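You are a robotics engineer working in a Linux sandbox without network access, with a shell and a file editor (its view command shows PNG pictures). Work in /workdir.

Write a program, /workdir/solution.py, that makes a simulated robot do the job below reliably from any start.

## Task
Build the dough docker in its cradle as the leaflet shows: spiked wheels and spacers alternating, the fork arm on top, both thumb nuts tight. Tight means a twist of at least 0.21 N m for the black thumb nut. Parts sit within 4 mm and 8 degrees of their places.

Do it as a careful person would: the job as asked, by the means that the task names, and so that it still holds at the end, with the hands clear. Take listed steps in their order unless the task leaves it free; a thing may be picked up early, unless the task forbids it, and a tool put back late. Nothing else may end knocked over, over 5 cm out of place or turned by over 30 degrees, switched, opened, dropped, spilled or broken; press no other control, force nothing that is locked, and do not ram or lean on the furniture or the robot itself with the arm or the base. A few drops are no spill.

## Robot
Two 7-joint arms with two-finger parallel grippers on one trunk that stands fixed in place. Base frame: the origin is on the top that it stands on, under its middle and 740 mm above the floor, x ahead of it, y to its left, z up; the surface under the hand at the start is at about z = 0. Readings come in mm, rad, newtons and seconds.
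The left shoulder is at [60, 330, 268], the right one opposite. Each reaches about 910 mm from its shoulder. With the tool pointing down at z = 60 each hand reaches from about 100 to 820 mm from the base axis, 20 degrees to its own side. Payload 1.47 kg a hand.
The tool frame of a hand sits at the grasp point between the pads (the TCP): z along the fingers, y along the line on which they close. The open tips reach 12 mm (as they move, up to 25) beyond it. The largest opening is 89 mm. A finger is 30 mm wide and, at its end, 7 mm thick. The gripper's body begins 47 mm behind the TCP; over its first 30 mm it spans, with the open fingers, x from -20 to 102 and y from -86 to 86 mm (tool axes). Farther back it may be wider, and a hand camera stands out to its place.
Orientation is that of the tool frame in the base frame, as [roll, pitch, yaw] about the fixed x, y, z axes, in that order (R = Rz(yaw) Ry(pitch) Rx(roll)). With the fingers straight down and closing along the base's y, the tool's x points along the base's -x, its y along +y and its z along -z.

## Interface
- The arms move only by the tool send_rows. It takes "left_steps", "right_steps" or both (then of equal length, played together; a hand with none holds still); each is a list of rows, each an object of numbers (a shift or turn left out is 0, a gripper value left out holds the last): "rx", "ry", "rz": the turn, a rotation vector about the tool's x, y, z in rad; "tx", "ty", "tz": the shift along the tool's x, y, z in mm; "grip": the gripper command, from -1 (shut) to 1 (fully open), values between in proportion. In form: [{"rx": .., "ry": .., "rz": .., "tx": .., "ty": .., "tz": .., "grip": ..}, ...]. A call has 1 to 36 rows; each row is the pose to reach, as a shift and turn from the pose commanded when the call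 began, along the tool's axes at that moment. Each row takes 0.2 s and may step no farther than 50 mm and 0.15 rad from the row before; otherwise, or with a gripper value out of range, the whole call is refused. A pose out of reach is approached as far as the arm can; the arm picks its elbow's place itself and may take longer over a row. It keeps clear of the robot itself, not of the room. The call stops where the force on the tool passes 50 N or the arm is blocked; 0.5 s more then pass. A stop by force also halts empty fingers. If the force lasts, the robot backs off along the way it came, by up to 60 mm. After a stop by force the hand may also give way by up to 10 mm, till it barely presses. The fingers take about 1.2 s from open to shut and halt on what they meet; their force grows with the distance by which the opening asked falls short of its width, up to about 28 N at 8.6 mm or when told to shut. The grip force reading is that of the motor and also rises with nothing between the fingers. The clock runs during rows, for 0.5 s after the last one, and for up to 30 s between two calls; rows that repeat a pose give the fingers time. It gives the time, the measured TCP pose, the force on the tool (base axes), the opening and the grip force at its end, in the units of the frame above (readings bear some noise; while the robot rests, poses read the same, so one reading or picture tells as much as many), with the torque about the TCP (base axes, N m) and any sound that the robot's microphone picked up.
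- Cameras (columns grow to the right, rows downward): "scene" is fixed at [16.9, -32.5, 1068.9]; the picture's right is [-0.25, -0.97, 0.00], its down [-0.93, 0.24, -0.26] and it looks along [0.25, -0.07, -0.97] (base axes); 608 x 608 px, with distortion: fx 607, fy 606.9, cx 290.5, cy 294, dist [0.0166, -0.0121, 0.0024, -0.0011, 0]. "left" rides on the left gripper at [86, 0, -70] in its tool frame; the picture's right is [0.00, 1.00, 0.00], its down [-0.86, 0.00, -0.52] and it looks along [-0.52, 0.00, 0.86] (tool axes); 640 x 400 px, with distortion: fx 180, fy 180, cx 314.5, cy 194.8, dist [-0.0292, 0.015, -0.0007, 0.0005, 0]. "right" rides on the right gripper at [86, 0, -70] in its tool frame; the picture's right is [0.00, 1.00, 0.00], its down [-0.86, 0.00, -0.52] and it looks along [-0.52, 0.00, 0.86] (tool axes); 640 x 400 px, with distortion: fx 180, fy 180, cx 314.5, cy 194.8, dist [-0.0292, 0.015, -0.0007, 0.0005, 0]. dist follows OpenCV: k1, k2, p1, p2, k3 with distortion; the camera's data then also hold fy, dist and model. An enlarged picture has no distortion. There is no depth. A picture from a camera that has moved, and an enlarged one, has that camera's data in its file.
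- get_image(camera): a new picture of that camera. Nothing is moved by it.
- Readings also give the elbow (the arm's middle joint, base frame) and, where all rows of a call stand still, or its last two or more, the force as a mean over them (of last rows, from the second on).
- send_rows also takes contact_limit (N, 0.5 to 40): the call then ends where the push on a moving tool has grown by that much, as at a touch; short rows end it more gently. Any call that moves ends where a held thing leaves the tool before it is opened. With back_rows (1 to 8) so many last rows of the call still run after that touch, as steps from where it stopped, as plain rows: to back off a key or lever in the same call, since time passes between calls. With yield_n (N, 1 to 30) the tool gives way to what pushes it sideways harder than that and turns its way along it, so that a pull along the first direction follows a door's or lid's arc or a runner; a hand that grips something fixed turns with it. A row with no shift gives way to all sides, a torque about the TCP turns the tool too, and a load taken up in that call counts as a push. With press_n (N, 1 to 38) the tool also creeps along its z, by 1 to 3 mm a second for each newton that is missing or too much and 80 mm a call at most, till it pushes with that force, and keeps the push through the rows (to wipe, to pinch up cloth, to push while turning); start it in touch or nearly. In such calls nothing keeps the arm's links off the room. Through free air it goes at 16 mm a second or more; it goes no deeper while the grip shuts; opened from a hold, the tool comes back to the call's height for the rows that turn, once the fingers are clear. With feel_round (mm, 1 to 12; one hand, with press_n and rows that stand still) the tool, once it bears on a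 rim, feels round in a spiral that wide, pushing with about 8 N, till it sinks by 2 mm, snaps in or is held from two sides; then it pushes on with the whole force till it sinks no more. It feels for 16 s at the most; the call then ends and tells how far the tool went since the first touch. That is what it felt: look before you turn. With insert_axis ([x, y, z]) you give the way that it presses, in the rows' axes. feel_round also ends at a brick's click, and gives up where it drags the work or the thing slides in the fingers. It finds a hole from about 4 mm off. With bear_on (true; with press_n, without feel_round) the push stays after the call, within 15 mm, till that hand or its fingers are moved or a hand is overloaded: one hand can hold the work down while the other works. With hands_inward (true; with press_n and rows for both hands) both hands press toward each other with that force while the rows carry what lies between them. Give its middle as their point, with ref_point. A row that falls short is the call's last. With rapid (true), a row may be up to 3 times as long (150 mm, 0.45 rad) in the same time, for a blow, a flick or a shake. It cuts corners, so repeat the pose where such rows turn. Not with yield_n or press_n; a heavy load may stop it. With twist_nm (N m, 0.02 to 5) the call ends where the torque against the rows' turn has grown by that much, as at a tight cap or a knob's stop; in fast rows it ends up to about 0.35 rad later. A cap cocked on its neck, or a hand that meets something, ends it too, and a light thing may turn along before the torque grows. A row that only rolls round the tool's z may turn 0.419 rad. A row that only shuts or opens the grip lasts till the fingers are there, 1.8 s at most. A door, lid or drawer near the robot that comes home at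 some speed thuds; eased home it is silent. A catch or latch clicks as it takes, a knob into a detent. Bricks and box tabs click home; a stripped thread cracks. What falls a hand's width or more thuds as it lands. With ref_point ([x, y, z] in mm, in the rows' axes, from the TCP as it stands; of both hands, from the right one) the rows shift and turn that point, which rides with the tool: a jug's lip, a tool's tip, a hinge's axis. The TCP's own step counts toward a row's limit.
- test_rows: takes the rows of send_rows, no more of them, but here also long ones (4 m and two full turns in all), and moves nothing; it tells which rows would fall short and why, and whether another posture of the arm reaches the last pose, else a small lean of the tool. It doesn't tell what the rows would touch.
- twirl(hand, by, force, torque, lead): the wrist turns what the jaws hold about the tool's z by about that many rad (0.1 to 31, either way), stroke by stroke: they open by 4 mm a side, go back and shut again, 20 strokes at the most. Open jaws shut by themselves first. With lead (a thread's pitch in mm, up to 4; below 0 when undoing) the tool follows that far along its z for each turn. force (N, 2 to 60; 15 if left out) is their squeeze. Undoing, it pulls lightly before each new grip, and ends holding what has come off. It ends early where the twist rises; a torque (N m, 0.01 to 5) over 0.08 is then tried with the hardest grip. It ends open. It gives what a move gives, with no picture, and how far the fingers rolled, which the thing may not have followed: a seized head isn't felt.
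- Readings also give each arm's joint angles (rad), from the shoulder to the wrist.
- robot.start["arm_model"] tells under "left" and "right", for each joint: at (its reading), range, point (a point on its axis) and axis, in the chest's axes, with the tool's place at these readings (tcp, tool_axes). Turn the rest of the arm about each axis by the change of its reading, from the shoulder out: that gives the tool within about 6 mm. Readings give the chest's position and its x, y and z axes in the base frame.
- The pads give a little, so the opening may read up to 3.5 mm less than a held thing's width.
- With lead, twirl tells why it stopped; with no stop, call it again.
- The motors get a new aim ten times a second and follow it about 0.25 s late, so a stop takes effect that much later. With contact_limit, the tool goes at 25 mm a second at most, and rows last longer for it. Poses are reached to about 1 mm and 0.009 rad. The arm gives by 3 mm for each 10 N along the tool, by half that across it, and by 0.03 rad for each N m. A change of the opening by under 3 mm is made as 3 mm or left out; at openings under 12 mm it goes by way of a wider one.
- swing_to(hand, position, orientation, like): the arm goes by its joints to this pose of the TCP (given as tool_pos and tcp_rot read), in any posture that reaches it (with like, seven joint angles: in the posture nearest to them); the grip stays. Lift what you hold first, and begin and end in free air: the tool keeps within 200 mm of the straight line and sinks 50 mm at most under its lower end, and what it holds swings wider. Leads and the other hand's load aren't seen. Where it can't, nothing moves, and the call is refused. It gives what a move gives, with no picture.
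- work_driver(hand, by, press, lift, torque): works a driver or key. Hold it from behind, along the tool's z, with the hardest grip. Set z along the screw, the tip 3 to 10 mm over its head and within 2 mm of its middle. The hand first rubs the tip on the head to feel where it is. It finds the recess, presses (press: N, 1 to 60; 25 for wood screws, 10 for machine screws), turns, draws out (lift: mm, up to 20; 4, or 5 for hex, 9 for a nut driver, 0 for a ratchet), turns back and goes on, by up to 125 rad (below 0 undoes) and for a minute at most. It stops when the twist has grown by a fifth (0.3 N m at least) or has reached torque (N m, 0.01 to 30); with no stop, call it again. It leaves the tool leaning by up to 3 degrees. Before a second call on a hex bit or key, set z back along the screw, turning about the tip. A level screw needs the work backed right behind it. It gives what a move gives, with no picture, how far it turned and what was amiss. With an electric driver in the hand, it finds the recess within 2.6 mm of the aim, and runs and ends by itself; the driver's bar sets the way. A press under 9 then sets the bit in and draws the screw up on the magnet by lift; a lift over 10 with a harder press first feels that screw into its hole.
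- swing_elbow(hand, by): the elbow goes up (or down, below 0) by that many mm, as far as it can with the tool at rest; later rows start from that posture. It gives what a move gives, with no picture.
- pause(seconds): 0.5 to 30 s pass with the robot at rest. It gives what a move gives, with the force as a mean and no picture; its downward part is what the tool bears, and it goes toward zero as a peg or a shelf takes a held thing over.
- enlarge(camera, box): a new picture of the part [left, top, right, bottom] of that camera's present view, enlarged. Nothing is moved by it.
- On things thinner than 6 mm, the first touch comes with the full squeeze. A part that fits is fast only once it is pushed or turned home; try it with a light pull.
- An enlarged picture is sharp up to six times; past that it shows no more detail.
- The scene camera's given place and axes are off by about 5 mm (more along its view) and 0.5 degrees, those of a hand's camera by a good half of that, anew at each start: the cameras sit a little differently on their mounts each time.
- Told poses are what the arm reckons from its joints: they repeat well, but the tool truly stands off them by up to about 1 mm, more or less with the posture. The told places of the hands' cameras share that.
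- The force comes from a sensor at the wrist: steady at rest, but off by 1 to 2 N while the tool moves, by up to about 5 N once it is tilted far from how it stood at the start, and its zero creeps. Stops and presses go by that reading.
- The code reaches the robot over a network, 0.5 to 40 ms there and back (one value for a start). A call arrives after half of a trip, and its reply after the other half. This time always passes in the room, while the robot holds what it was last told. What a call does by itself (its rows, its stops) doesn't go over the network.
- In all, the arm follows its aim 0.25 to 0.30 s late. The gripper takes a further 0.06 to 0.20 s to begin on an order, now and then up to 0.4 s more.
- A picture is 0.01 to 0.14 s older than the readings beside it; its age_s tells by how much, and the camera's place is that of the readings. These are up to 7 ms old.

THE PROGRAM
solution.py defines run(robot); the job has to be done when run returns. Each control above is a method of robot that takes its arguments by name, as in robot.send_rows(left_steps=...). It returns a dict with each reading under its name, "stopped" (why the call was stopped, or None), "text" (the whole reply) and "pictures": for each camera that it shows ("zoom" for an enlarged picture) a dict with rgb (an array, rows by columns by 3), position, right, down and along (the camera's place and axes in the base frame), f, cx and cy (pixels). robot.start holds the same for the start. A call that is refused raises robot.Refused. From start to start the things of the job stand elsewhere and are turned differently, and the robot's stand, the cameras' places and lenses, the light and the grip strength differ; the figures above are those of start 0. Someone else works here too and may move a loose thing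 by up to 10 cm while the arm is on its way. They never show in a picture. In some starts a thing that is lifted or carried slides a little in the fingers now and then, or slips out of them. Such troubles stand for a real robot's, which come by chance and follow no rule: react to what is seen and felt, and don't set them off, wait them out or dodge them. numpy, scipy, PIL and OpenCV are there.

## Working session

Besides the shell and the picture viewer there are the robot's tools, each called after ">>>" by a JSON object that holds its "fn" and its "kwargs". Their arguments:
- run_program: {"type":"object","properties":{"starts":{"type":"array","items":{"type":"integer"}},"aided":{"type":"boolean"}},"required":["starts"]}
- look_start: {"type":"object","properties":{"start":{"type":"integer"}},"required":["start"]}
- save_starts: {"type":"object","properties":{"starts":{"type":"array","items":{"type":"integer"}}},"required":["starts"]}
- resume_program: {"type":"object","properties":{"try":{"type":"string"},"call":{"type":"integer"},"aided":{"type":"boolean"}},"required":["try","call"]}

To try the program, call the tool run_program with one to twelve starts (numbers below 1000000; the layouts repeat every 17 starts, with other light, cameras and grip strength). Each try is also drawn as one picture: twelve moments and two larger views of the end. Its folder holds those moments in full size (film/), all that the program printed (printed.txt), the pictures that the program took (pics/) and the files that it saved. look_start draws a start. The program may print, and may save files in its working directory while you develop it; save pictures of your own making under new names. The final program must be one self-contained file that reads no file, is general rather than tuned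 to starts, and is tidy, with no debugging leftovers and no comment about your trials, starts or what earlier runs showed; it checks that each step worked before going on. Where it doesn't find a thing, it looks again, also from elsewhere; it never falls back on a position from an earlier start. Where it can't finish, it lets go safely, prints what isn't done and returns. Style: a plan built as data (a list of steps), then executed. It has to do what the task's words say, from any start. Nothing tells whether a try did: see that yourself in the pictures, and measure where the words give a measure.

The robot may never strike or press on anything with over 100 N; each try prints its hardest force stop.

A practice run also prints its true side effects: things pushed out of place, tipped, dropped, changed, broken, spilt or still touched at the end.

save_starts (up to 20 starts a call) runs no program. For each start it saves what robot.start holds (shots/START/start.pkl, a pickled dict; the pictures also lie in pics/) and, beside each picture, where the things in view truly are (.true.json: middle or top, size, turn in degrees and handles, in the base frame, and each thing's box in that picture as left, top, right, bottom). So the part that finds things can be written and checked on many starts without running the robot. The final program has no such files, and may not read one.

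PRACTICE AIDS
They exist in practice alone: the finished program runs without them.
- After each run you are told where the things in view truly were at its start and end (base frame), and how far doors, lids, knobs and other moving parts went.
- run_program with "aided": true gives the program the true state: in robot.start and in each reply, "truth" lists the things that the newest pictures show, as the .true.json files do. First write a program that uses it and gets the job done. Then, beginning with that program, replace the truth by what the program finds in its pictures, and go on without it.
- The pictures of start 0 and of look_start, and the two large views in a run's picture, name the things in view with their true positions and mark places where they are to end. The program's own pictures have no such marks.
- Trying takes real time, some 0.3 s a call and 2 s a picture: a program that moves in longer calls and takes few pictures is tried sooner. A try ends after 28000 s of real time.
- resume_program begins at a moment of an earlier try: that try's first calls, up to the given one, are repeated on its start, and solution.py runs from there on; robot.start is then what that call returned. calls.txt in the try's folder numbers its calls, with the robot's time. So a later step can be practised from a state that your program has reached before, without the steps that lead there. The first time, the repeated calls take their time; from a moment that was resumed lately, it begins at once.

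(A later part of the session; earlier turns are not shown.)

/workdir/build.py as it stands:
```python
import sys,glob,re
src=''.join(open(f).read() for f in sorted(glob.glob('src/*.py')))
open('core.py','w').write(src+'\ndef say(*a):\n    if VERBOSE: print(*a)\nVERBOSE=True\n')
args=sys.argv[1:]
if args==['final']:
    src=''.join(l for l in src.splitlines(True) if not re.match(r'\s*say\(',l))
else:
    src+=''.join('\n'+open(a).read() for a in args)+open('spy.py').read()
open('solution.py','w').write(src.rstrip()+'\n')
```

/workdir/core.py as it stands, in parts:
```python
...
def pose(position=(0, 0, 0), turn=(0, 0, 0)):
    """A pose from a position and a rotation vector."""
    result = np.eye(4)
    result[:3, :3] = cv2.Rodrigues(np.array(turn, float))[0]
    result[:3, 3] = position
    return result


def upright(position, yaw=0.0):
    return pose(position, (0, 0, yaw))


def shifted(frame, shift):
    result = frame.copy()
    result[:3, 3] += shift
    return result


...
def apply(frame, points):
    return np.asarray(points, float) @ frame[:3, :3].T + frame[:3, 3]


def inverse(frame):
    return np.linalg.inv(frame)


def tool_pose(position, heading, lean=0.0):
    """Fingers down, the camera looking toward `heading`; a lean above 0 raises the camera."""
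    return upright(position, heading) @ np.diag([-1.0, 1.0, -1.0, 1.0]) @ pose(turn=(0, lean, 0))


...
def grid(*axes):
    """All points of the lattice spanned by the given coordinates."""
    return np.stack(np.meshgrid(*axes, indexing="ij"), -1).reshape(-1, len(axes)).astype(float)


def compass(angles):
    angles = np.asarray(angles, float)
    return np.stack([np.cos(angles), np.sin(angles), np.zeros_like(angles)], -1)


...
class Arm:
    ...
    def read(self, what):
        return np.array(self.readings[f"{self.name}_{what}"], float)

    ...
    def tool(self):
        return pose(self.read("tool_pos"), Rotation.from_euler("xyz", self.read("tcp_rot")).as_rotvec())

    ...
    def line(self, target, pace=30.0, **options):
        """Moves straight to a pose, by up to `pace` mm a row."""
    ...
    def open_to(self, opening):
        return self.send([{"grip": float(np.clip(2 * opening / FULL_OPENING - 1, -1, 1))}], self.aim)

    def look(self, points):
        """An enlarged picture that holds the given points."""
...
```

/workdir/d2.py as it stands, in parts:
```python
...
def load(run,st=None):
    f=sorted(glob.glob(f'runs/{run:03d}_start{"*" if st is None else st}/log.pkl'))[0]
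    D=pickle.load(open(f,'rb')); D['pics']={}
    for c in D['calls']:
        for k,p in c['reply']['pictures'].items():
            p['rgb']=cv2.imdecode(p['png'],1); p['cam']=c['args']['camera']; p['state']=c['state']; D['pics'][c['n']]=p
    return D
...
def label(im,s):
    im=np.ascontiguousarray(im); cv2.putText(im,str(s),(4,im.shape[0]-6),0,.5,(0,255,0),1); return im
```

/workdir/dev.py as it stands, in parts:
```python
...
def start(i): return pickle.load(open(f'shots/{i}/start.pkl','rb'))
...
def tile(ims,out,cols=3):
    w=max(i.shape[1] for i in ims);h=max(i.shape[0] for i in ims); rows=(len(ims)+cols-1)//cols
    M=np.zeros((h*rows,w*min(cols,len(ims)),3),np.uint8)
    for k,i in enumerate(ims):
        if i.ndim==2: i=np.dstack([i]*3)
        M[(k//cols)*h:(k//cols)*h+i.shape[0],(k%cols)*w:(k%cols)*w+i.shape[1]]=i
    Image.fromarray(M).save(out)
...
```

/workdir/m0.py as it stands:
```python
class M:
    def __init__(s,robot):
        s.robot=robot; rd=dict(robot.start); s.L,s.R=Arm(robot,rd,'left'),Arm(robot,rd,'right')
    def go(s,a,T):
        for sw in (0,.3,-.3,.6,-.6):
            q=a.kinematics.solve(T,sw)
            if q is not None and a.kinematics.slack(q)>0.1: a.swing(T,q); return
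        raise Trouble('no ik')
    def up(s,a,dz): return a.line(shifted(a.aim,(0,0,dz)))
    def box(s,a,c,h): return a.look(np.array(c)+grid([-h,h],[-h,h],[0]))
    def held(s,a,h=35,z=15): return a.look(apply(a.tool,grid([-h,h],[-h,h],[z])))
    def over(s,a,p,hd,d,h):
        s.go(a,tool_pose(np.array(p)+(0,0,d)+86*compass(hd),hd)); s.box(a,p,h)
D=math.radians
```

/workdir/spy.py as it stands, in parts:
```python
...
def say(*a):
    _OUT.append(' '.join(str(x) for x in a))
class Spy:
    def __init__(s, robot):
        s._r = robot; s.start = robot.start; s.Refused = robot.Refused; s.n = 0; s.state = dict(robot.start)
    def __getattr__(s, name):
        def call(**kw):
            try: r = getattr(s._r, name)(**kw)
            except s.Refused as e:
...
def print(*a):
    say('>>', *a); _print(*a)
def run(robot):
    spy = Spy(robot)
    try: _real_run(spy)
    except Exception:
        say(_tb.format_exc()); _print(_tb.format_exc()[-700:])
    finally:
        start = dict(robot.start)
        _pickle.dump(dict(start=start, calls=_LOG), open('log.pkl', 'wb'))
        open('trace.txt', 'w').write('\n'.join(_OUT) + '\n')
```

>>> {"fn": "run_program", "kwargs": {"starts": [2]}}

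```text
start 2: the program ran to its end; ended at 48 s after 43 calls; force stops 0; side effects: docker wheel6 is still touched; picture: runs/012_start2/film.png
truly, at the start (base frame, mm): docker cradle middle [338.0, -102.0, 56.0], turned -113.0 degrees; docker frame middle [470.0, -365.0, 95.0], turned -90.0 degrees; spiked wheel middle [455.0, 120.0, 31.0], turned -90.0 degrees; spacer middle [488.0, -24.0, 19.0], turned 39.0 degrees; spiked wheel middle [455.0, 208.0, 31.0], turned -90.0 degrees; spacer middle [347.0, -434.0, 19.0], turned 180.0 degrees; spiked wheel middle [455.0, 296.0, 31.0], turned -90.0 degrees; spacer middle [325.0, -323.0, 19.0], turned -31.0 degrees; spiked wheel middle [365.0, 120.0, 31.0], turned -90.0 degrees; spacer middle [222.0, -339.0, 19.0], turned 160.0 degrees; spiked wheel middle [365.0, 208.0, 31.0], turned -90.0 degrees; spacer middle [247.0, -456.0, 19.0], turned -166.0 degrees; spiked wheel middle [365.0, 296.0, 31.0], turned -90.0 degrees; spacer middle [276.0, -290.0, 19.0], turned 78.0 degrees; spiked wheel middle [275.0, 120.0, 31.0], turned -90.0 degrees; fork arm middle [411.0, -360.0, 29.0], turned -90.0 degrees
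truly, at the end (base frame, mm): docker cradle middle [338.0, -102.0, 56.0], turned -113.0 degrees; docker frame middle [331.0, -119.0, 104.0], turned -113.0 degrees; spiked wheel middle [455.0, 120.0, 31.0], turned -90.0 degrees; spacer middle [488.0, -24.0, 19.0], turned 39.0 degrees; spiked wheel middle [455.0, 208.0, 31.0], turned -90.0 degrees; spacer middle [347.0, -434.0, 19.0], turned 180.0 degrees; spiked wheel middle [455.0, 296.0, 31.0], turned -90.0 degrees; spacer middle [325.0, -323.0, 19.0], turned -31.0 degrees; spiked wheel middle [365.0, 120.0, 31.0], turned -90.0 degrees; spacer middle [222.0, -339.0, 19.0], turned 160.0 degrees; spiked wheel middle [365.0, 208.0, 31.0], turned -90.0 degrees; spacer middle [247.0, -456.0, 19.0], turned -166.0 degrees; spiked wheel middle [365.0, 296.0, 31.0], turned -90.0 degrees; spacer middle [276.0, -290.0, 19.0], turned 78.0 degrees; spiked wheel middle [275.0, 119.0, 231.0], turned -90.0 degrees; fork arm middle [411.0, -360.0, 29.0], turned -90.0 degrees
```

```bash
cd /workdir && cat runs/012_start2/trace.txt && cat > sheet.py <<'EOF'
import sys
from d2 import *
run=int(sys.argv[1]); st=int(sys.argv[2]); D=load(run,st)
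ns=[int(a) for a in sys.argv[3:]] or sorted(D['pics'])
if len(ns)==2 and ns[1]<0: ns=[n for n in sorted(D['pics']) if ns[0]<=n<=-ns[1]]
cols=4 if len(ns)>6 else (3 if len(ns)>4 else 2); w={4:400,3:500,2:640}[cols]; h=w*5//8
ims=[]
for n in ns[:24]:
    im=D['pics'][n]['rgb']; k=min(w/im.shape[1],h/im.shape[0]); ims.append(label(cv2.resize(im,None,fx=k,fy=k,interpolation=cv2.INTER_AREA),n))
tile(ims,'v/a.png',cols)
EOF
python3 sheet.py 12 2
```

```text
#1 2s swing l  [300.1, 399.7, 299.4] F [0.1, 0.2, 0.2] M [-0.03, 0.01, 0.0] w 88.8 0.2
#2 4s swing r  [469.7, -341.1, 259.9] F [0.2, -0.3, 0.0] M [0.03, 0.03, 0.0] w 88.8 0.1
#3 6s send_ r  [469.6, -339.7, 259.6] F [-0.1, -0.3, 0.2] M [0.04, -0.01, -0.01] w 44.4 0.1
#4 11s send_ r {'contact_limit': 10} [469.9, -339.7, 137.0] F [0.1, -0.4, 0.2] M [0.06, 0.02, 0.0] w 44.4 0.2
#5 12s pause r {'seconds': 0.5} [469.8, -339.7, 137.0] F [0.1, -0.4, 0.2] M [0.07, 0.01, 0.0] w 44.4 0.1
#6 get_image right 
#7 13s send_ r  [469.8, -339.7, 136.9] F [0.0, -0.5, 0.2] M [0.06, 0.02, 0.0] w 14.0 27.9
#8 get_image right 
#9 14s send_ r  [469.2, -340.0, 145.5] F [0.2, -0.3, -4.1] M [0.1, 0.05, 0.03] w 14.0 28.2
#10 15s pause r {'seconds': 0.5} [470.1, -340.0, 146.7] F [0.1, -0.5, -4.0] M [0.1, 0.06, -0.01] w 14.0 28.5
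#11 17s send_ r  [470.9, -340.0, 256.9] F [0.0, -0.3, -4.1] M [0.08, 0.0, 0.0] w 14.0 28.1
#12 18s pause r {'seconds': 0.5} [470.8, -340.0, 257.4] F [0.0, -0.6, -4.4] M [0.12, 0.0, 0.0] w 14.0 27.7
#13 get_image right 
#14 enlarge right 
#15 20s swing r  [340.6, -97.2, 250.3] F [-0.1, -0.3, -4.1] M [0.08, -0.01, 0.01] w 14.0 27.8
#16 get_image right 
#17 22s send_ r  [340.3, -98.0, 158.3] F [0.2, -0.7, -3.7] M [0.07, 0.02, 0.03] w 14.0 28.2
#18 enlarge right 
#19 23s send_ r {'contact_limit': 5} [340.4, -97.5, 146.9] F [-0.3, -0.8, -2.0] M [-0.03, 0.1, -0.01] w 14.0 27.9 stopped in row 1 (right hand): the force on the tool changed by as much as was asked; the commanded pose now lies on the row's line, as far along as the tool got
#20 enlarge right 
#21 25s send_ r  [340.4, -97.5, 146.9] F [0.0, -0.5, 0.0] M [0.07, 0.02, 0.0] w 45.5 0.0
#22 27s send_ r  [339.5, -98.4, 267.3] F [0.1, -0.2, 0.3] M [0.02, 0.02, 0.0] w 45.5 0.1
#23 get_image right 
#24 28s swing r  [330.1, -121.3, 224.7] F [0.3, -0.6, 0.4] M [0.08, 0.05, 0.0] w 45.5 0.0
#25 enlarge right 
#26 enlarge right 
#27 30s swing r  [284.3, -8.8, 224.9] F [0.2, -0.5, 0.0] M [0.07, 0.03, 0.0] w 45.5 0.1
#28 enlarge right 
#29 enlarge right 
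#30 35s swing r  [424.6, -103.0, 225.3] F [0.3, -0.6, 0.1] M [0.09, 0.07, 0.0] w 45.5 0.0
#31 enlarge right 
#32 enlarge right 
#33 37s swing r  [299.8, -420.5, 300.0] F [0.4, -0.3, 0.2] M [0.04, 0.07, 0.0] w 45.5 0.0
#34 39s swing l  [274.5, 33.6, 131.0] F [0.1, 0.6, 0.2] M [-0.09, 0.03, 0.0] w 88.8 0.1
#35 enlarge left 
#36 40s send_ l  [274.7, 34.5, 130.9] F [0.1, 0.0, 0.2] M [0.01, 0.02, 0.0] w 74.8 0.1
#37 41s swing l  [275.0, 120.2, 111.2] F [-0.1, 0.2, 0.2] M [-0.02, -0.01, -0.01] w 74.8 0.1
#38 44s send_ l {'contact_limit': 10} [274.9, 120.4, 47.3] F [-0.1, 0.2, -0.1] M [-0.03, -0.01, 0.0] w 74.8 0.1
#39 enlarge left 
#40 46s send_ l  [274.4, 120.3, 48.2] F [0.1, 0.1, 0.3] M [-0.02, 0.0, 0.0] w 56.4 27.4
#41 enlarge left 
#42 48s send_ l  [274.9, 119.8, 248.3] F [-0.2, 0.2, -0.6] M [-0.02, -0.02, -0.01] w 56.4 26.8
#43 enlarge left 
```

View /workdir/v/a.png

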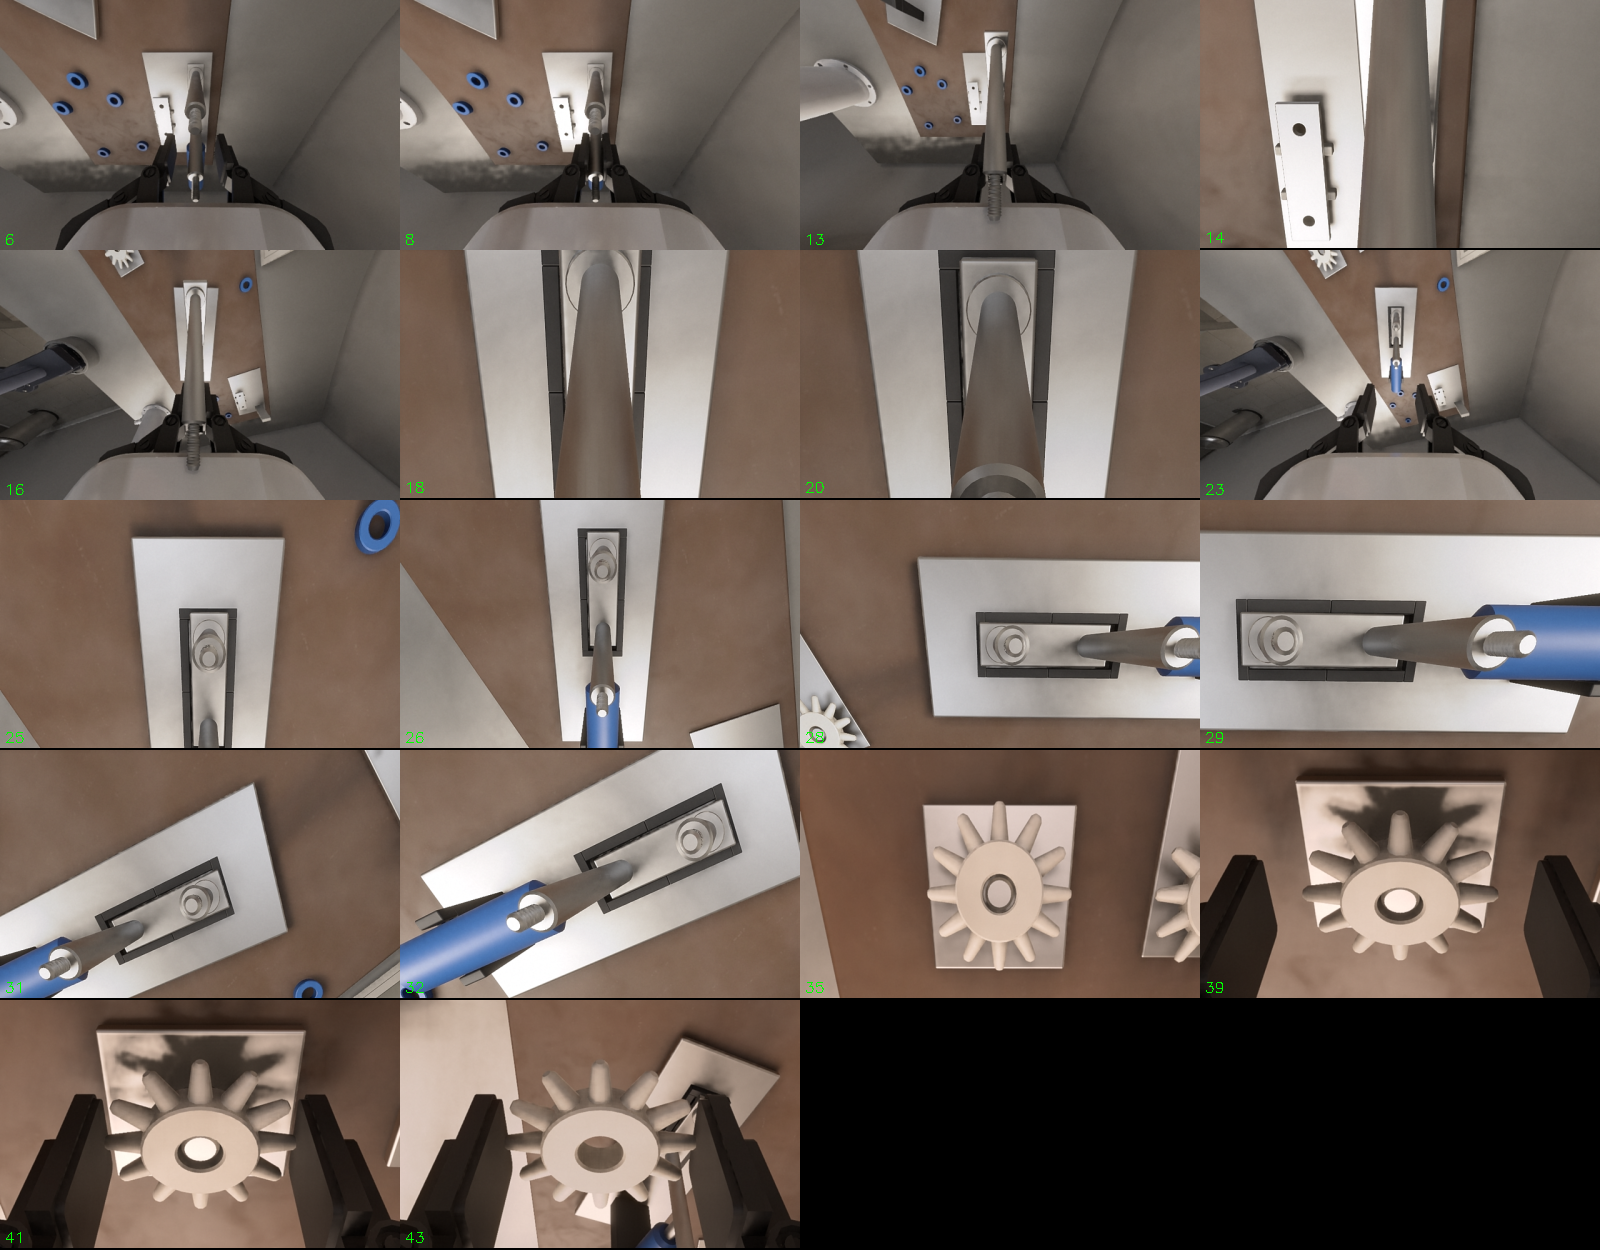

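```bash
cd /workdir && cat > m1.py <<'EOF'
def run(robot):
    m=M(robot); L,R=m.L,m.R
    m.go(L,tool_pose((300,400,300),D(-90)))
    Fr=upright((470,-365,18),D(-90)); G=tool_pose((8,0,78),0,0.58)@pose((0,0,-12))
    C=upright((338,-102,20),D(-113))@pose((20,0,0))
    m.go(R,shifted(Fr@G,(0,0,110)))
    R.open_to(55)
    R.line(Fr@G,contact_limit=10)
    def see(): R.look(apply(R.tool@inverse(G),grid([-110,0],[-30,30],[0,155])))
    robot.pause(seconds=.5); robot.get_image(camera='right'); see()
    R.open_to(0); see()
    m.up(R,10); robot.pause(seconds=.5)
    m.up(R,100); robot.pause(seconds=.5); see()
    m.go(R,shifted(C@G,(0,0,110))); see()
    R.line(shifted(C@G,(0,0,14))); see()
    R.look(apply(C,grid([-110,-40],[-25,25],[0])))
    R.line(shifted(C@G,(0,0,-3)),contact_limit=4,pace=3)
    see()
    R.open_to(55); see(); m.up(R,120); see()
    A=np.array([338,-102,175.])-65*compass(D(-113))
    for hd in (-113,-203,-45):
        m.over(R,A,D(hd),50,25)
        R.look(np.array([A-(0,0,160)+grid([-30,30],[-30,30],[0]),apply(C,(-25,0,155))+grid([-20,20],[-20,20],[0])]).reshape(-1,3))
    m.go(R,tool_pose((300,-420,300),D(-90)))
    W=np.array([470-195,-365+485,31.])
    m.over(L,W,D(-90),100,40)
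    L.open_to(75)
    m.go(L,tool_pose(W+(0,0,80),D(-75)))
    L.line(tool_pose(W+(0,0,16),D(-75)),contact_limit=10); m.held(L,45)
    L.open_to(0); m.held(L,45)
    m.up(L,200); m.held(L,45)
EOF
python3 build.py m0.py m1.py
```

```text
(no output)
```

>>> {"fn": "run_program", "kwargs": {"starts": [2]}}

```text
start 2: the program ran to its end; ended at 47 s after 45 calls; force stops 0; side effects: docker wheel6 is still touched; picture: runs/013_start2/film.png
truly, at the start (base frame, mm): docker cradle middle [338.0, -102.0, 56.0], turned -113.0 degrees; docker frame middle [470.0, -365.0, 95.0], turned -90.0 degrees; spiked wheel middle [455.0, 120.0, 31.0], turned -90.0 degrees; spacer middle [488.0, -24.0, 19.0], turned 39.0 degrees; spiked wheel middle [455.0, 208.0, 31.0], turned -90.0 degrees; spacer middle [347.0, -434.0, 19.0], turned 180.0 degrees; spiked wheel middle [455.0, 296.0, 31.0], turned -90.0 degrees; spacer middle [325.0, -323.0, 19.0], turned -31.0 degrees; spiked wheel middle [365.0, 120.0, 31.0], turned -90.0 degrees; spacer middle [222.0, -339.0, 19.0], turned 160.0 degrees; spiked wheel middle [365.0, 208.0, 31.0], turned -90.0 degrees; spacer middle [247.0, -456.0, 19.0], turned -166.0 degrees; spiked wheel middle [365.0, 296.0, 31.0], turned -90.0 degrees; spacer middle [276.0, -290.0, 19.0], turned 78.0 degrees; spiked wheel middle [275.0, 120.0, 31.0], turned -90.0 degrees; fork arm middle [411.0, -360.0, 29.0], turned -90.0 degrees
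truly, at the end (base frame, mm): docker cradle middle [338.0, -102.0, 56.0], turned -113.0 degrees; docker frame middle [330.0, -120.0, 100.0], turned -113.0 degrees; spiked wheel middle [455.0, 120.0, 31.0], turned -90.0 degrees; spacer middle [488.0, -24.0, 19.0], turned 39.0 degrees; spiked wheel middle [455.0, 208.0, 31.0], turned -90.0 degrees; spacer middle [347.0, -434.0, 19.0], turned 180.0 degrees; spiked wheel middle [455.0, 296.0, 31.0], turned -90.0 degrees; spacer middle [325.0, -323.0, 19.0], turned -31.0 degrees; spiked wheel middle [365.0, 120.0, 31.0], turned -90.0 degrees; spacer middle [222.0, -339.0, 19.0], turned 160.0 degrees; spiked wheel middle [365.0, 208.0, 31.0], turned -90.0 degrees; spacer middle [247.0, -456.0, 19.0], turned -166.0 degrees; spiked wheel middle [365.0, 296.0, 31.0], turned -90.0 degrees; spacer middle [276.0, -290.0, 19.0], turned 78.0 degrees; spiked wheel middle [275.0, 120.0, 232.0], turned -90.0 degrees; fork arm middle [411.0, -360.0, 29.0], turned -90.0 degrees
```

```bash
cd /workdir && head -28 runs/013_start2/trace.txt | grep -v enlarge; python3 sheet.py 13 2
```

```text
#1 2s swing l  [300.1, 399.7, 299.4] F [0.1, 0.2, 0.2] M [-0.03, 0.01, 0.0] w 88.8 0.2
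#2 4s swing r  [469.8, -380.1, 215.7] F [-0.3, -0.9, 0.0] M [0.09, -0.02, -0.01] w 88.8 0.1
#3 6s send_ r  [470.1, -379.4, 215.6] F [0.2, -0.7, -0.1] M [0.08, 0.03, 0.02] w 54.7 0.1
#4 11s send_ r {'contact_limit': 10} [469.9, -379.4, 105.7] F [-0.4, -0.9, 0.2] M [0.08, -0.04, -0.03] w 54.7 0.2
#5 12s pause r {'seconds': 0.5} [469.8, -379.4, 105.9] F [-0.3, -0.8, 0.3] M [0.07, -0.03, -0.02] w 54.7 0.1
#6 get_image right 
#8 13s send_ r  [469.7, -379.4, 105.9] F [-0.6, -0.9, 0.6] M [0.07, -0.04, -0.01] w 26.9 27.7
#10 14s send_ r  [469.2, -380.0, 115.8] F [-0.1, -0.7, -4.5] M [0.04, 0.0, 0.01] w 26.9 27.5
#11 15s pause r {'seconds': 0.5} [469.4, -379.9, 115.7] F [-0.1, -0.7, -4.6] M [0.04, 0.0, 0.01] w 26.9 28.1
#12 16s send_ r  [469.8, -379.9, 215.7] F [-0.1, -0.9, -4.2] M [0.03, 0.0, 0.01] w 26.9 27.6
#13 18s pause r {'seconds': 0.5} [469.7, -379.6, 215.8] F [-0.2, -1.0, -4.2] M [0.04, -0.02, 0.0] w 26.9 27.8
#15 20s swing r  [324.1, -134.3, 217.3] F [0.1, -0.8, -4.4] M [0.02, 0.04, 0.01] w 26.9 27.7
#17 21s send_ r  [324.6, -134.0, 122.0] F [-0.3, -0.5, -4.6] M [0.01, 0.0, 0.01] w 26.9 27.1
#20 23s send_ r {'contact_limit': 4} [324.4, -133.7, 111.2] F [-0.2, -0.9, -4.1] M [0.1, -0.03, 0.0] w 26.9 27.8 stopped in row 6 (right hand): the force on the tool changed by as much as was asked; the commanded pose now lies on the row's line, as far along as the tool got
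#22 24s send_ r  [324.3, -133.8, 111.1] F [-0.4, -0.6, 0.1] M [0.04, -0.02, -0.01] w 55.2 0.0
#24 25s send_ r  [323.5, -134.7, 231.4] F [-0.1, -0.7, 0.0] M [0.07, -0.01, 0.04] w 55.2 0.1
#26 27s swing r  [330.0, -121.7, 225.0] F [0.0, 0.0, 0.4] M [0.0, 0.01, 0.01] w 55.2 0.2
```

View /workdir/v/a.png

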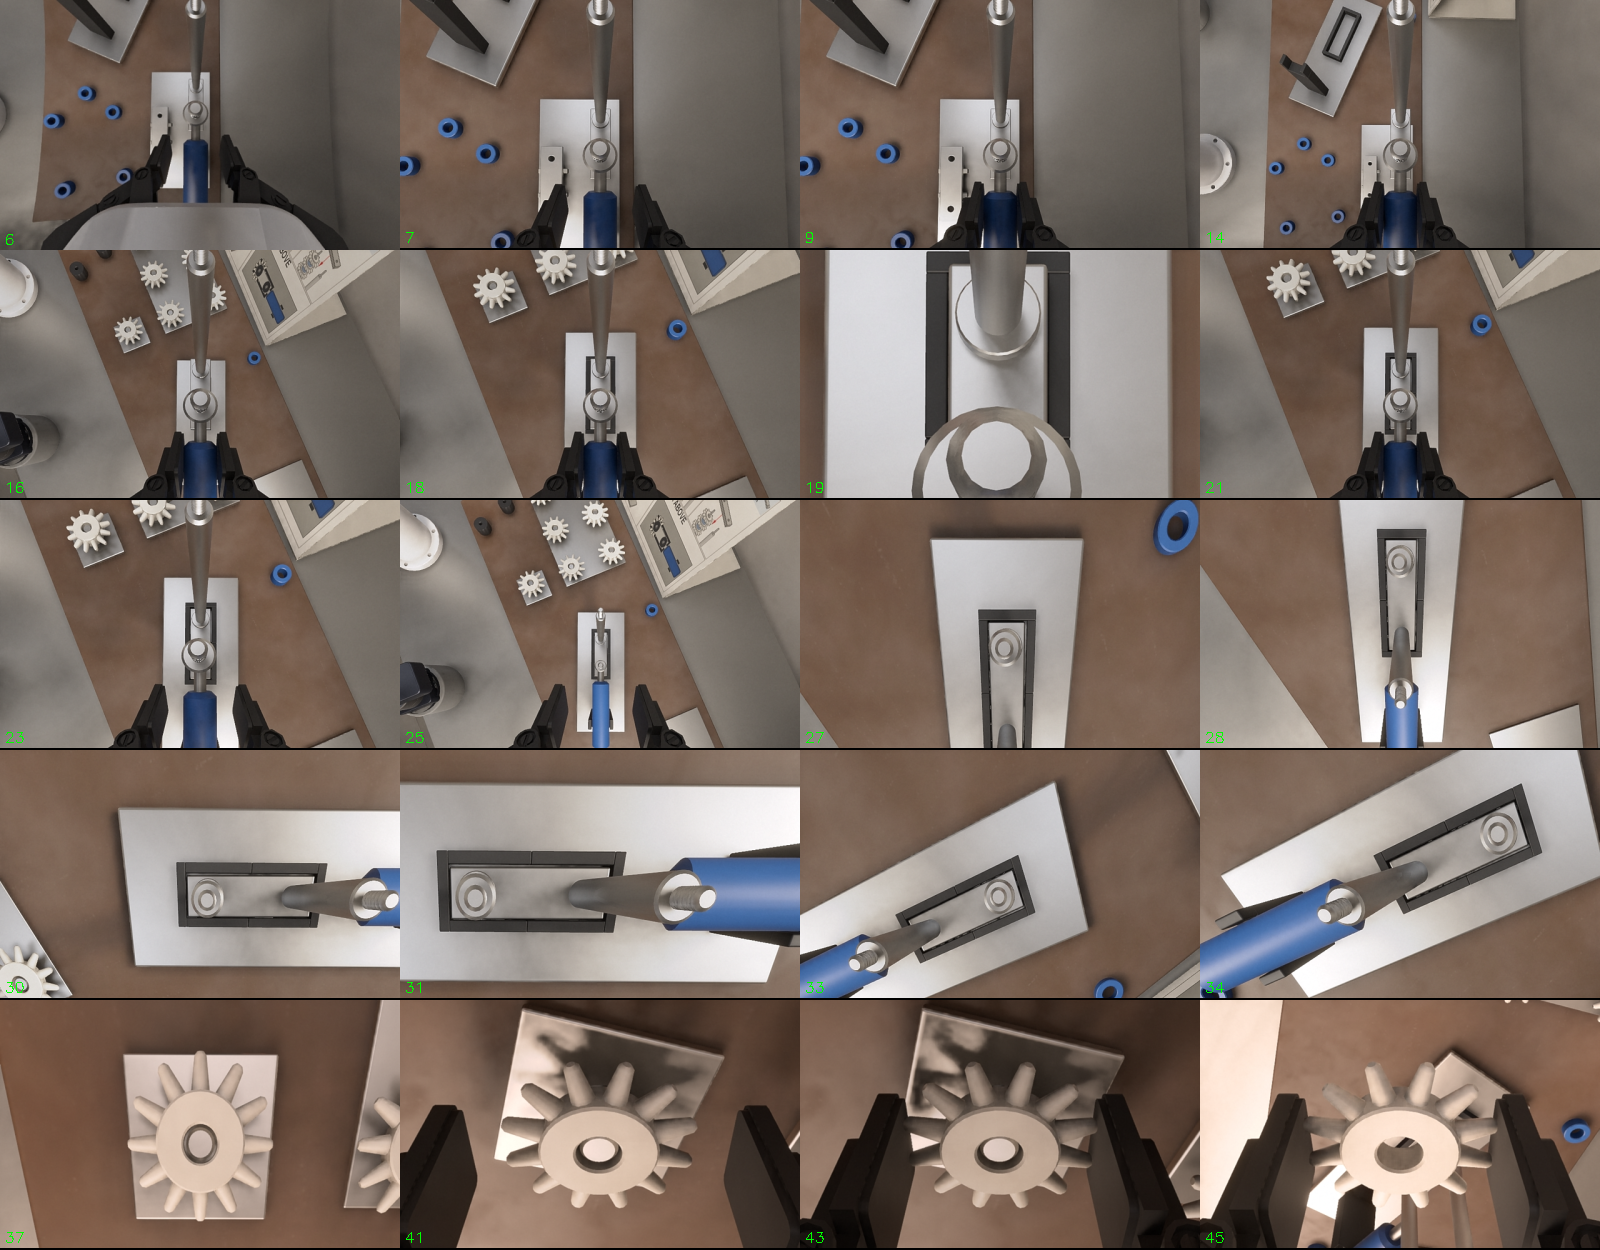

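```bash
cd /workdir && python3 -c "
from d2 import *
D=load(13,2); D2=load(12,2)
import dev
f=np.array(Image.open('runs/004_start2/pics/024_zoom.png').convert('RGB'))
f2=np.array(Image.open('runs/004_start2/pics/030_zoom.png').convert('RGB'))
g=lambda im:cv2.resize((255*(im/255.)**.6).astype(np.uint8),None,fx=2.4,fy=2.4,interpolation=cv2.INTER_CUBIC)
tile([g(D['pics'][31]['rgb'][130:310,40:370]),g(D2['pics'][29]['rgb'][130:310,40:370]),g(f[110:290,250:580]),g(f2[60:240,200:530])],'v/a.png',2)
"
```

```text
(no output)
```

View /workdir/v/a.png

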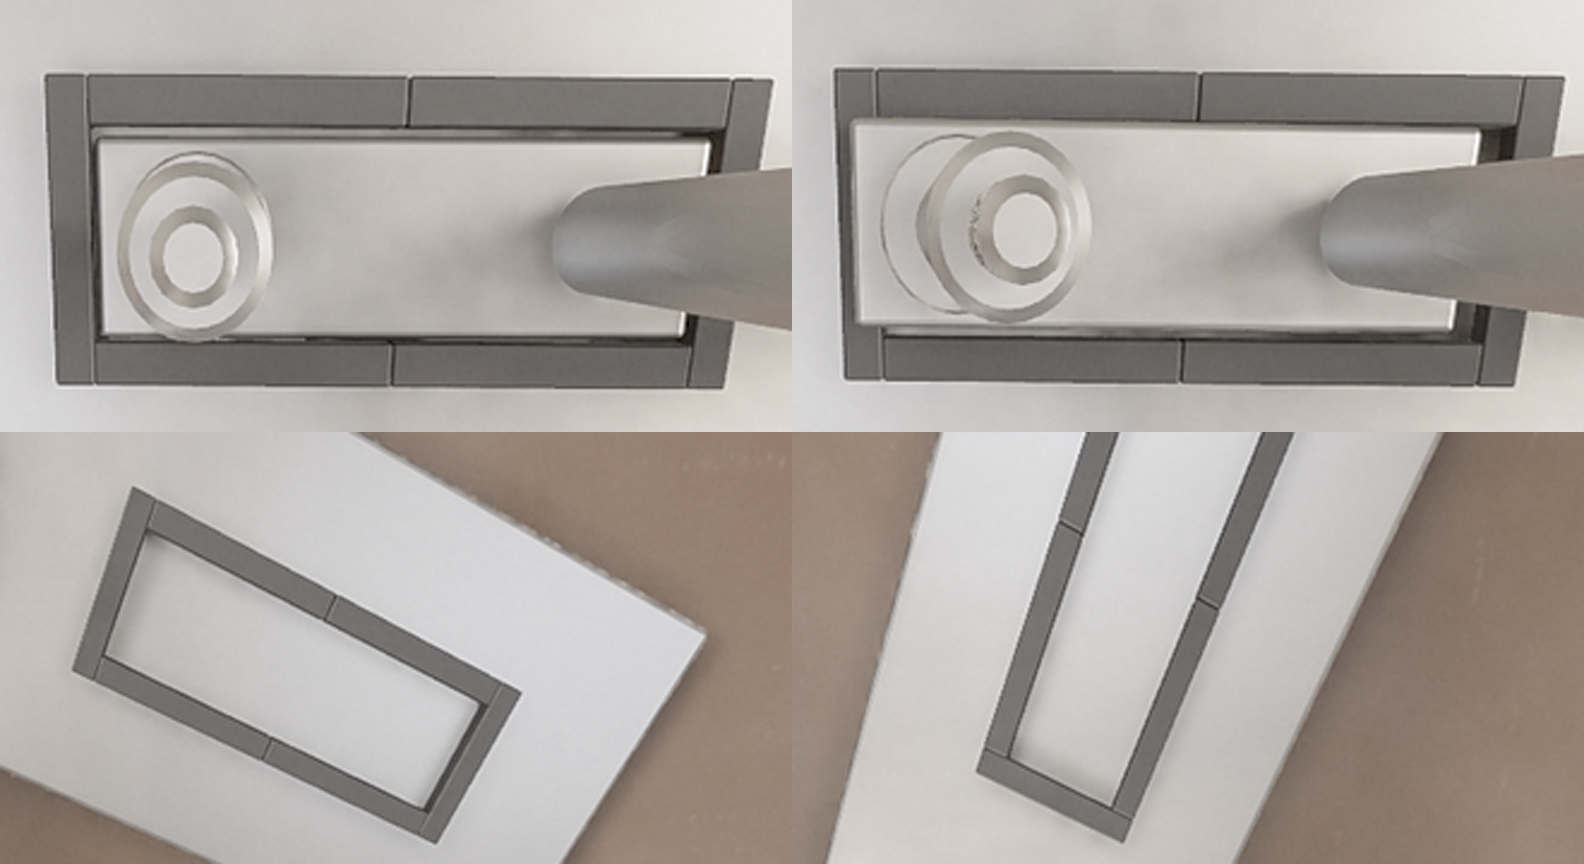

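```bash
cd /workdir && tail -6 runs/013_start2/trace.txt; cat > m2.py <<'EOF'
def run(robot):
    robot.start['arm_model']=robot.start.get('arm_model') or START['arm_model']
    m=M(robot); L,R=m.L,m.R
EOF
tail -5 runs/013_start2/calls.txt | cut -c1-200; cat > m2.py <<'EOF'
def run(robot):
    print(sorted(robot.start.keys()), list(robot.start.get('pictures',{})))
EOF
python3 build.py m0.py m2.py
```

```text
#40 43s send_ l {'contact_limit': 10} [275.0, 119.9, 46.9] F [0.0, 0.2, -0.1] M [-0.02, 0.0, 0.0] w 74.8 0.1
#41 enlarge left 
#42 45s send_ l  [274.9, 120.0, 47.1] F [-0.1, -0.1, 0.3] M [0.02, 0.0, 0.0] w 54.7 27.2
#43 enlarge left 
#44 47s send_ l  [275.2, 120.2, 247.7] F [0.2, 0.0, 0.3] M [0.0, 0.03, 0.0] w 54.7 27.5
#45 enlarge left 
41 43.3 s enlarge
42 45.2 s send_rows
43 45.2 s enlarge
44 47.1 s send_rows
45 47.1 s enlarge
```

>>> {"fn": "resume_program", "kwargs": {"try": "013_start2", "call": 44, "aided": true}}

```text
start 2: the program ran to its end; ended at 47 s after 0 calls; force stops 0; side effects: docker wheel6 is still touched; picture: runs/014_start2/film.png
truly, at the start (base frame, mm): docker cradle middle [338.0, -102.0, 56.0], turned -113.0 degrees; docker frame middle [470.0, -365.0, 95.0], turned -90.0 degrees; spiked wheel middle [455.0, 120.0, 31.0], turned -90.0 degrees; spacer middle [488.0, -24.0, 19.0], turned 39.0 degrees; spiked wheel middle [455.0, 208.0, 31.0], turned -90.0 degrees; spacer middle [347.0, -434.0, 19.0], turned 180.0 degrees; spiked wheel middle [455.0, 296.0, 31.0], turned -90.0 degrees; spacer middle [325.0, -323.0, 19.0], turned -31.0 degrees; spiked wheel middle [365.0, 120.0, 31.0], turned -90.0 degrees; spacer middle [222.0, -339.0, 19.0], turned 160.0 degrees; spiked wheel middle [365.0, 208.0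, 31.0], turned -90.0 degrees; spacer middle [247.0, -456.0, 19.0], turned -166.0 degrees; spiked wheel middle [365.0, 296.0, 31.0], turned -90.0 degrees; spacer middle [276.0, -290.0, 19.0], turned 78.0 degrees; spiked wheel middle [275.0, 120.0, 31.0], turned -90.0 degrees; fork arm middle [411.0, -360.0, 29.0], turned -90.0 degrees
truly, at the end (base frame, mm): docker cradle middle [338.0, -102.0, 56.0], turned -113.0 degrees; docker frame middle [330.0, -120.0, 100.0], turned -113.0 degrees; spiked wheel middle [455.0, 120.0, 31.0], turned -90.0 degrees; spacer middle [488.0, -24.0, 19.0], turned 39.0 degrees; spiked wheel middle [455.0, 208.0, 31.0], turned -90.0 degrees; spacer middle [347.0, -434.0, 19.0], turned 180.0 degrees; spiked wheel middle [455.0, 296.0, 31.0], turned -90.0 degrees; spacer middle [325.0, -323.0, 19.0], turned -31.0 degrees; spiked wheel middle [365.0, 120.0, 31.0], turned -90.0 degrees; spacer middle [222.0, -339.0, 19.0], turned 160.0 degrees; spiked wheel middle [365.0, 208.0, 31.0], turned -90.0 degrees; spacer middle [247.0, -456.0, 19.0], turned -166.0 degrees; spiked wheel middle [365.0, 296.0, 31.0], turned -90.0 degrees; spacer middle [276.0, -290.0, 19.0], turned 78.0 degrees; spiked wheel middle [275.0, 120.0, 232.0], turned -90.0 degrees; fork arm middle [411.0, -360.0, 29.0], turned -90.0 degrees
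['arm_model', 'chest axes', 'chest position', "left joints allow a turn about the tool's z of", 'left_elbow', 'left_grasp_force', 'left_grip_width', 'left_joint angles', 'left_moment', 'left_tcp_rot', 'left_tool_pos', 'left_wrist_force', 'pictures', 'right_elbow', 'right_grasp_force', 'right_grip_width', 'right_joint angles', 'right_moment', 'right_tcp_rot', 'right_tool_pos', 'right_wrist_force', 'stopped', 't', 'text', 'truth'] []
```

```bash
cd /workdir && python3 - <<'EOF'
s=open('spy.py').read()
s=s.replace("""s.n = 0; s.state = dict(robot.start)
""","""s.n = 0; s.state = dict(robot.start)
        if 'left' not in robot.start['pictures']:
            s.start = dict(robot.start); s.start['pictures'] = {c: robot.get_image(camera=c)['pictures'][c] for c in ('left', 'right', 'scene')}; s.n = 3
""").replace("start = dict(robot.start)\n        _pickle","start = dict(spy.start)\n        _pickle")
open('spy.py','w').write(s)
EOF
cat > m2.py <<'EOF'
def run(robot):
    m=M(robot); L,R=m.L,m.R
    Fr=upright((338,-102,23),D(-113))@pose((20,0,0)); A=apply(Fr,(-85,0,155)); B=apply(Fr,(-25,0,155))
    def tr(name):
        r=robot.get_image(camera='scene'); say([(t['name'],t['centre'],t['yaw'],t['tilt'],t['foot_top_z']) for t in r['truth'] if np.hypot(*(np.array(t['centre'])-A)[:2])<100])
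    def put(a,hd,z,w):
        m.go(a,tool_pose(A+(0,0,70),hd)); a.line(tool_pose(A+(0,0,26),hd)); m.held(a,35)
        a.line(tool_pose((*A[:2],z),hd),contact_limit=4); m.held(a,35)
        a.open_to(w); robot.get_image(camera=a.name); m.up(a,240-z); 
    put(L,D(-113+15),137,68); 
    m.over(L,A,D(-98),50,35)
    m.go(L,tool_pose((300,300,300),D(-90))); tr('')
    S=[(347,-434),(325,-323),(222,-339),(247,-456),(276,-290),(488,-24)]
    Ws=[(365,120),(365,208),(365,296),(455,120),(455,208),(455,296)]
    for k in range(6):
        P=np.array([*S[k],18.5]); hd=D(-90 if k<5 else 90)
        if k==5: hd=D(-170)
        R.open_to(40); m.go(R,tool_pose(P+(0,0,220),hd)); R.line(tool_pose(P+(0,0,70),hd)); m.box(R,P,25)
        R.line(tool_pose(P+(0,0,22),hd),contact_limit=6); R.open_to(0); m.held(R,25,22); m.up(R,210)
        put(R,D(-113),max(140,29+19*k+10+30),36)
        m.go(R,tool_pose((300,-420,300),D(-90))); tr('')
        W=np.array([*Ws[k],31.])
        L.open_to(70); m.go(L,tool_pose(W+(0,0,200),D(-75))); L.line(tool_pose(W+(0,0,60),D(-75))); m.box(L,W,40)
        L.line(tool_pose(W+(0,0,18),D(-75)),contact_limit=6); L.open_to(0); m.up(L,200)
        put(L,D(-98),max(137,29+19*k+19+5+18+3),68)
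        m.go(L,tool_pose(A+(0,0,70)+20*compass(D(-98)),D(-98))); L.look(A+grid([-35,35],[-35,35],[0,-150]))
        m.go(L,tool_pose((300,300,300),D(-90))); tr('')
EOF
python3 build.py m0.py m2.py
```

```text
(no output)
```

>>> {"fn": "resume_program", "kwargs": {"try": "013_start2", "call": 44, "aided": true}}

```text
start 2: the program ran to its end; ended at 302 s after 237 calls; force stops 0; side effects: none; picture: runs/015_start2/film.png
truly, at the start (base frame, mm): docker cradle middle [338.0, -102.0, 56.0], turned -113.0 degrees; docker frame middle [470.0, -365.0, 95.0], turned -90.0 degrees; spiked wheel middle [455.0, 120.0, 31.0], turned -90.0 degrees; spacer middle [488.0, -24.0, 19.0], turned 39.0 degrees; spiked wheel middle [455.0, 208.0, 31.0], turned -90.0 degrees; spacer middle [347.0, -434.0, 19.0], turned 180.0 degrees; spiked wheel middle [455.0, 296.0, 31.0], turned -90.0 degrees; spacer middle [325.0, -323.0, 19.0], turned -31.0 degrees; spiked wheel middle [365.0, 120.0, 31.0], turned -90.0 degrees; spacer middle [222.0, -339.0, 19.0], turned 160.0 degrees; spiked wheel middle [365.0, 208.0, 31.0], turned -90.0 degrees; spacer middle [247.0, -456.0, 19.0], turned -166.0 degrees; spiked wheel middle [365.0, 296.0, 31.0], turned -90.0 degrees; spacer middle [276.0, -290.0, 19.0], turned 78.0 degrees; spiked wheel middle [275.0, 120.0, 31.0], turned -90.0 degrees; fork arm middle [411.0, -360.0, 29.0], turned -90.0 degrees
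truly, at the end (base frame, mm): docker cradle middle [338.0, -102.0, 56.0], turned -113.0 degrees; docker frame middle [330.0, -120.0, 100.0], turned -113.0 degrees; spiked wheel middle [363.0, -42.0, 96.0], turned -113.0 degrees; spiked wheel middle [363.0, -41.0, 106.0], turned -112.0 degrees; spiked wheel middle [364.0, -42.0, 125.0], turned -115.0 degrees; spiked wheel middle [364.0, -42.0, 58.0], turned -109.0 degrees; spacer middle [222.0, -339.0, 19.0], turned 160.0 degrees; spiked wheel middle [364.0, -42.0, 77.0], turned -113.0 degrees; spacer middle [245.0, -435.0, 19.0], turned -161.0 degrees; spiked wheel middle [363.0, -42.0, 86.0], turned -113.0 degrees; spacer middle [276.0, -290.0, 19.0], turned 78.0 degrees; spiked wheel middle [363.0, -42.0, 39.0], turned -117.0 degrees; fork arm middle [411.0, -360.0, 29.0], turned -90.0 degrees; black thumb nut middle [225.0, 281.0, 23.0], turned -166.0 degrees; black thumb nut middle [289.0, 307.0, 23.0], turned -175.0 degrees; peg rack middle [410.0, 208.0, 24.0], turned -90.0 degrees
```

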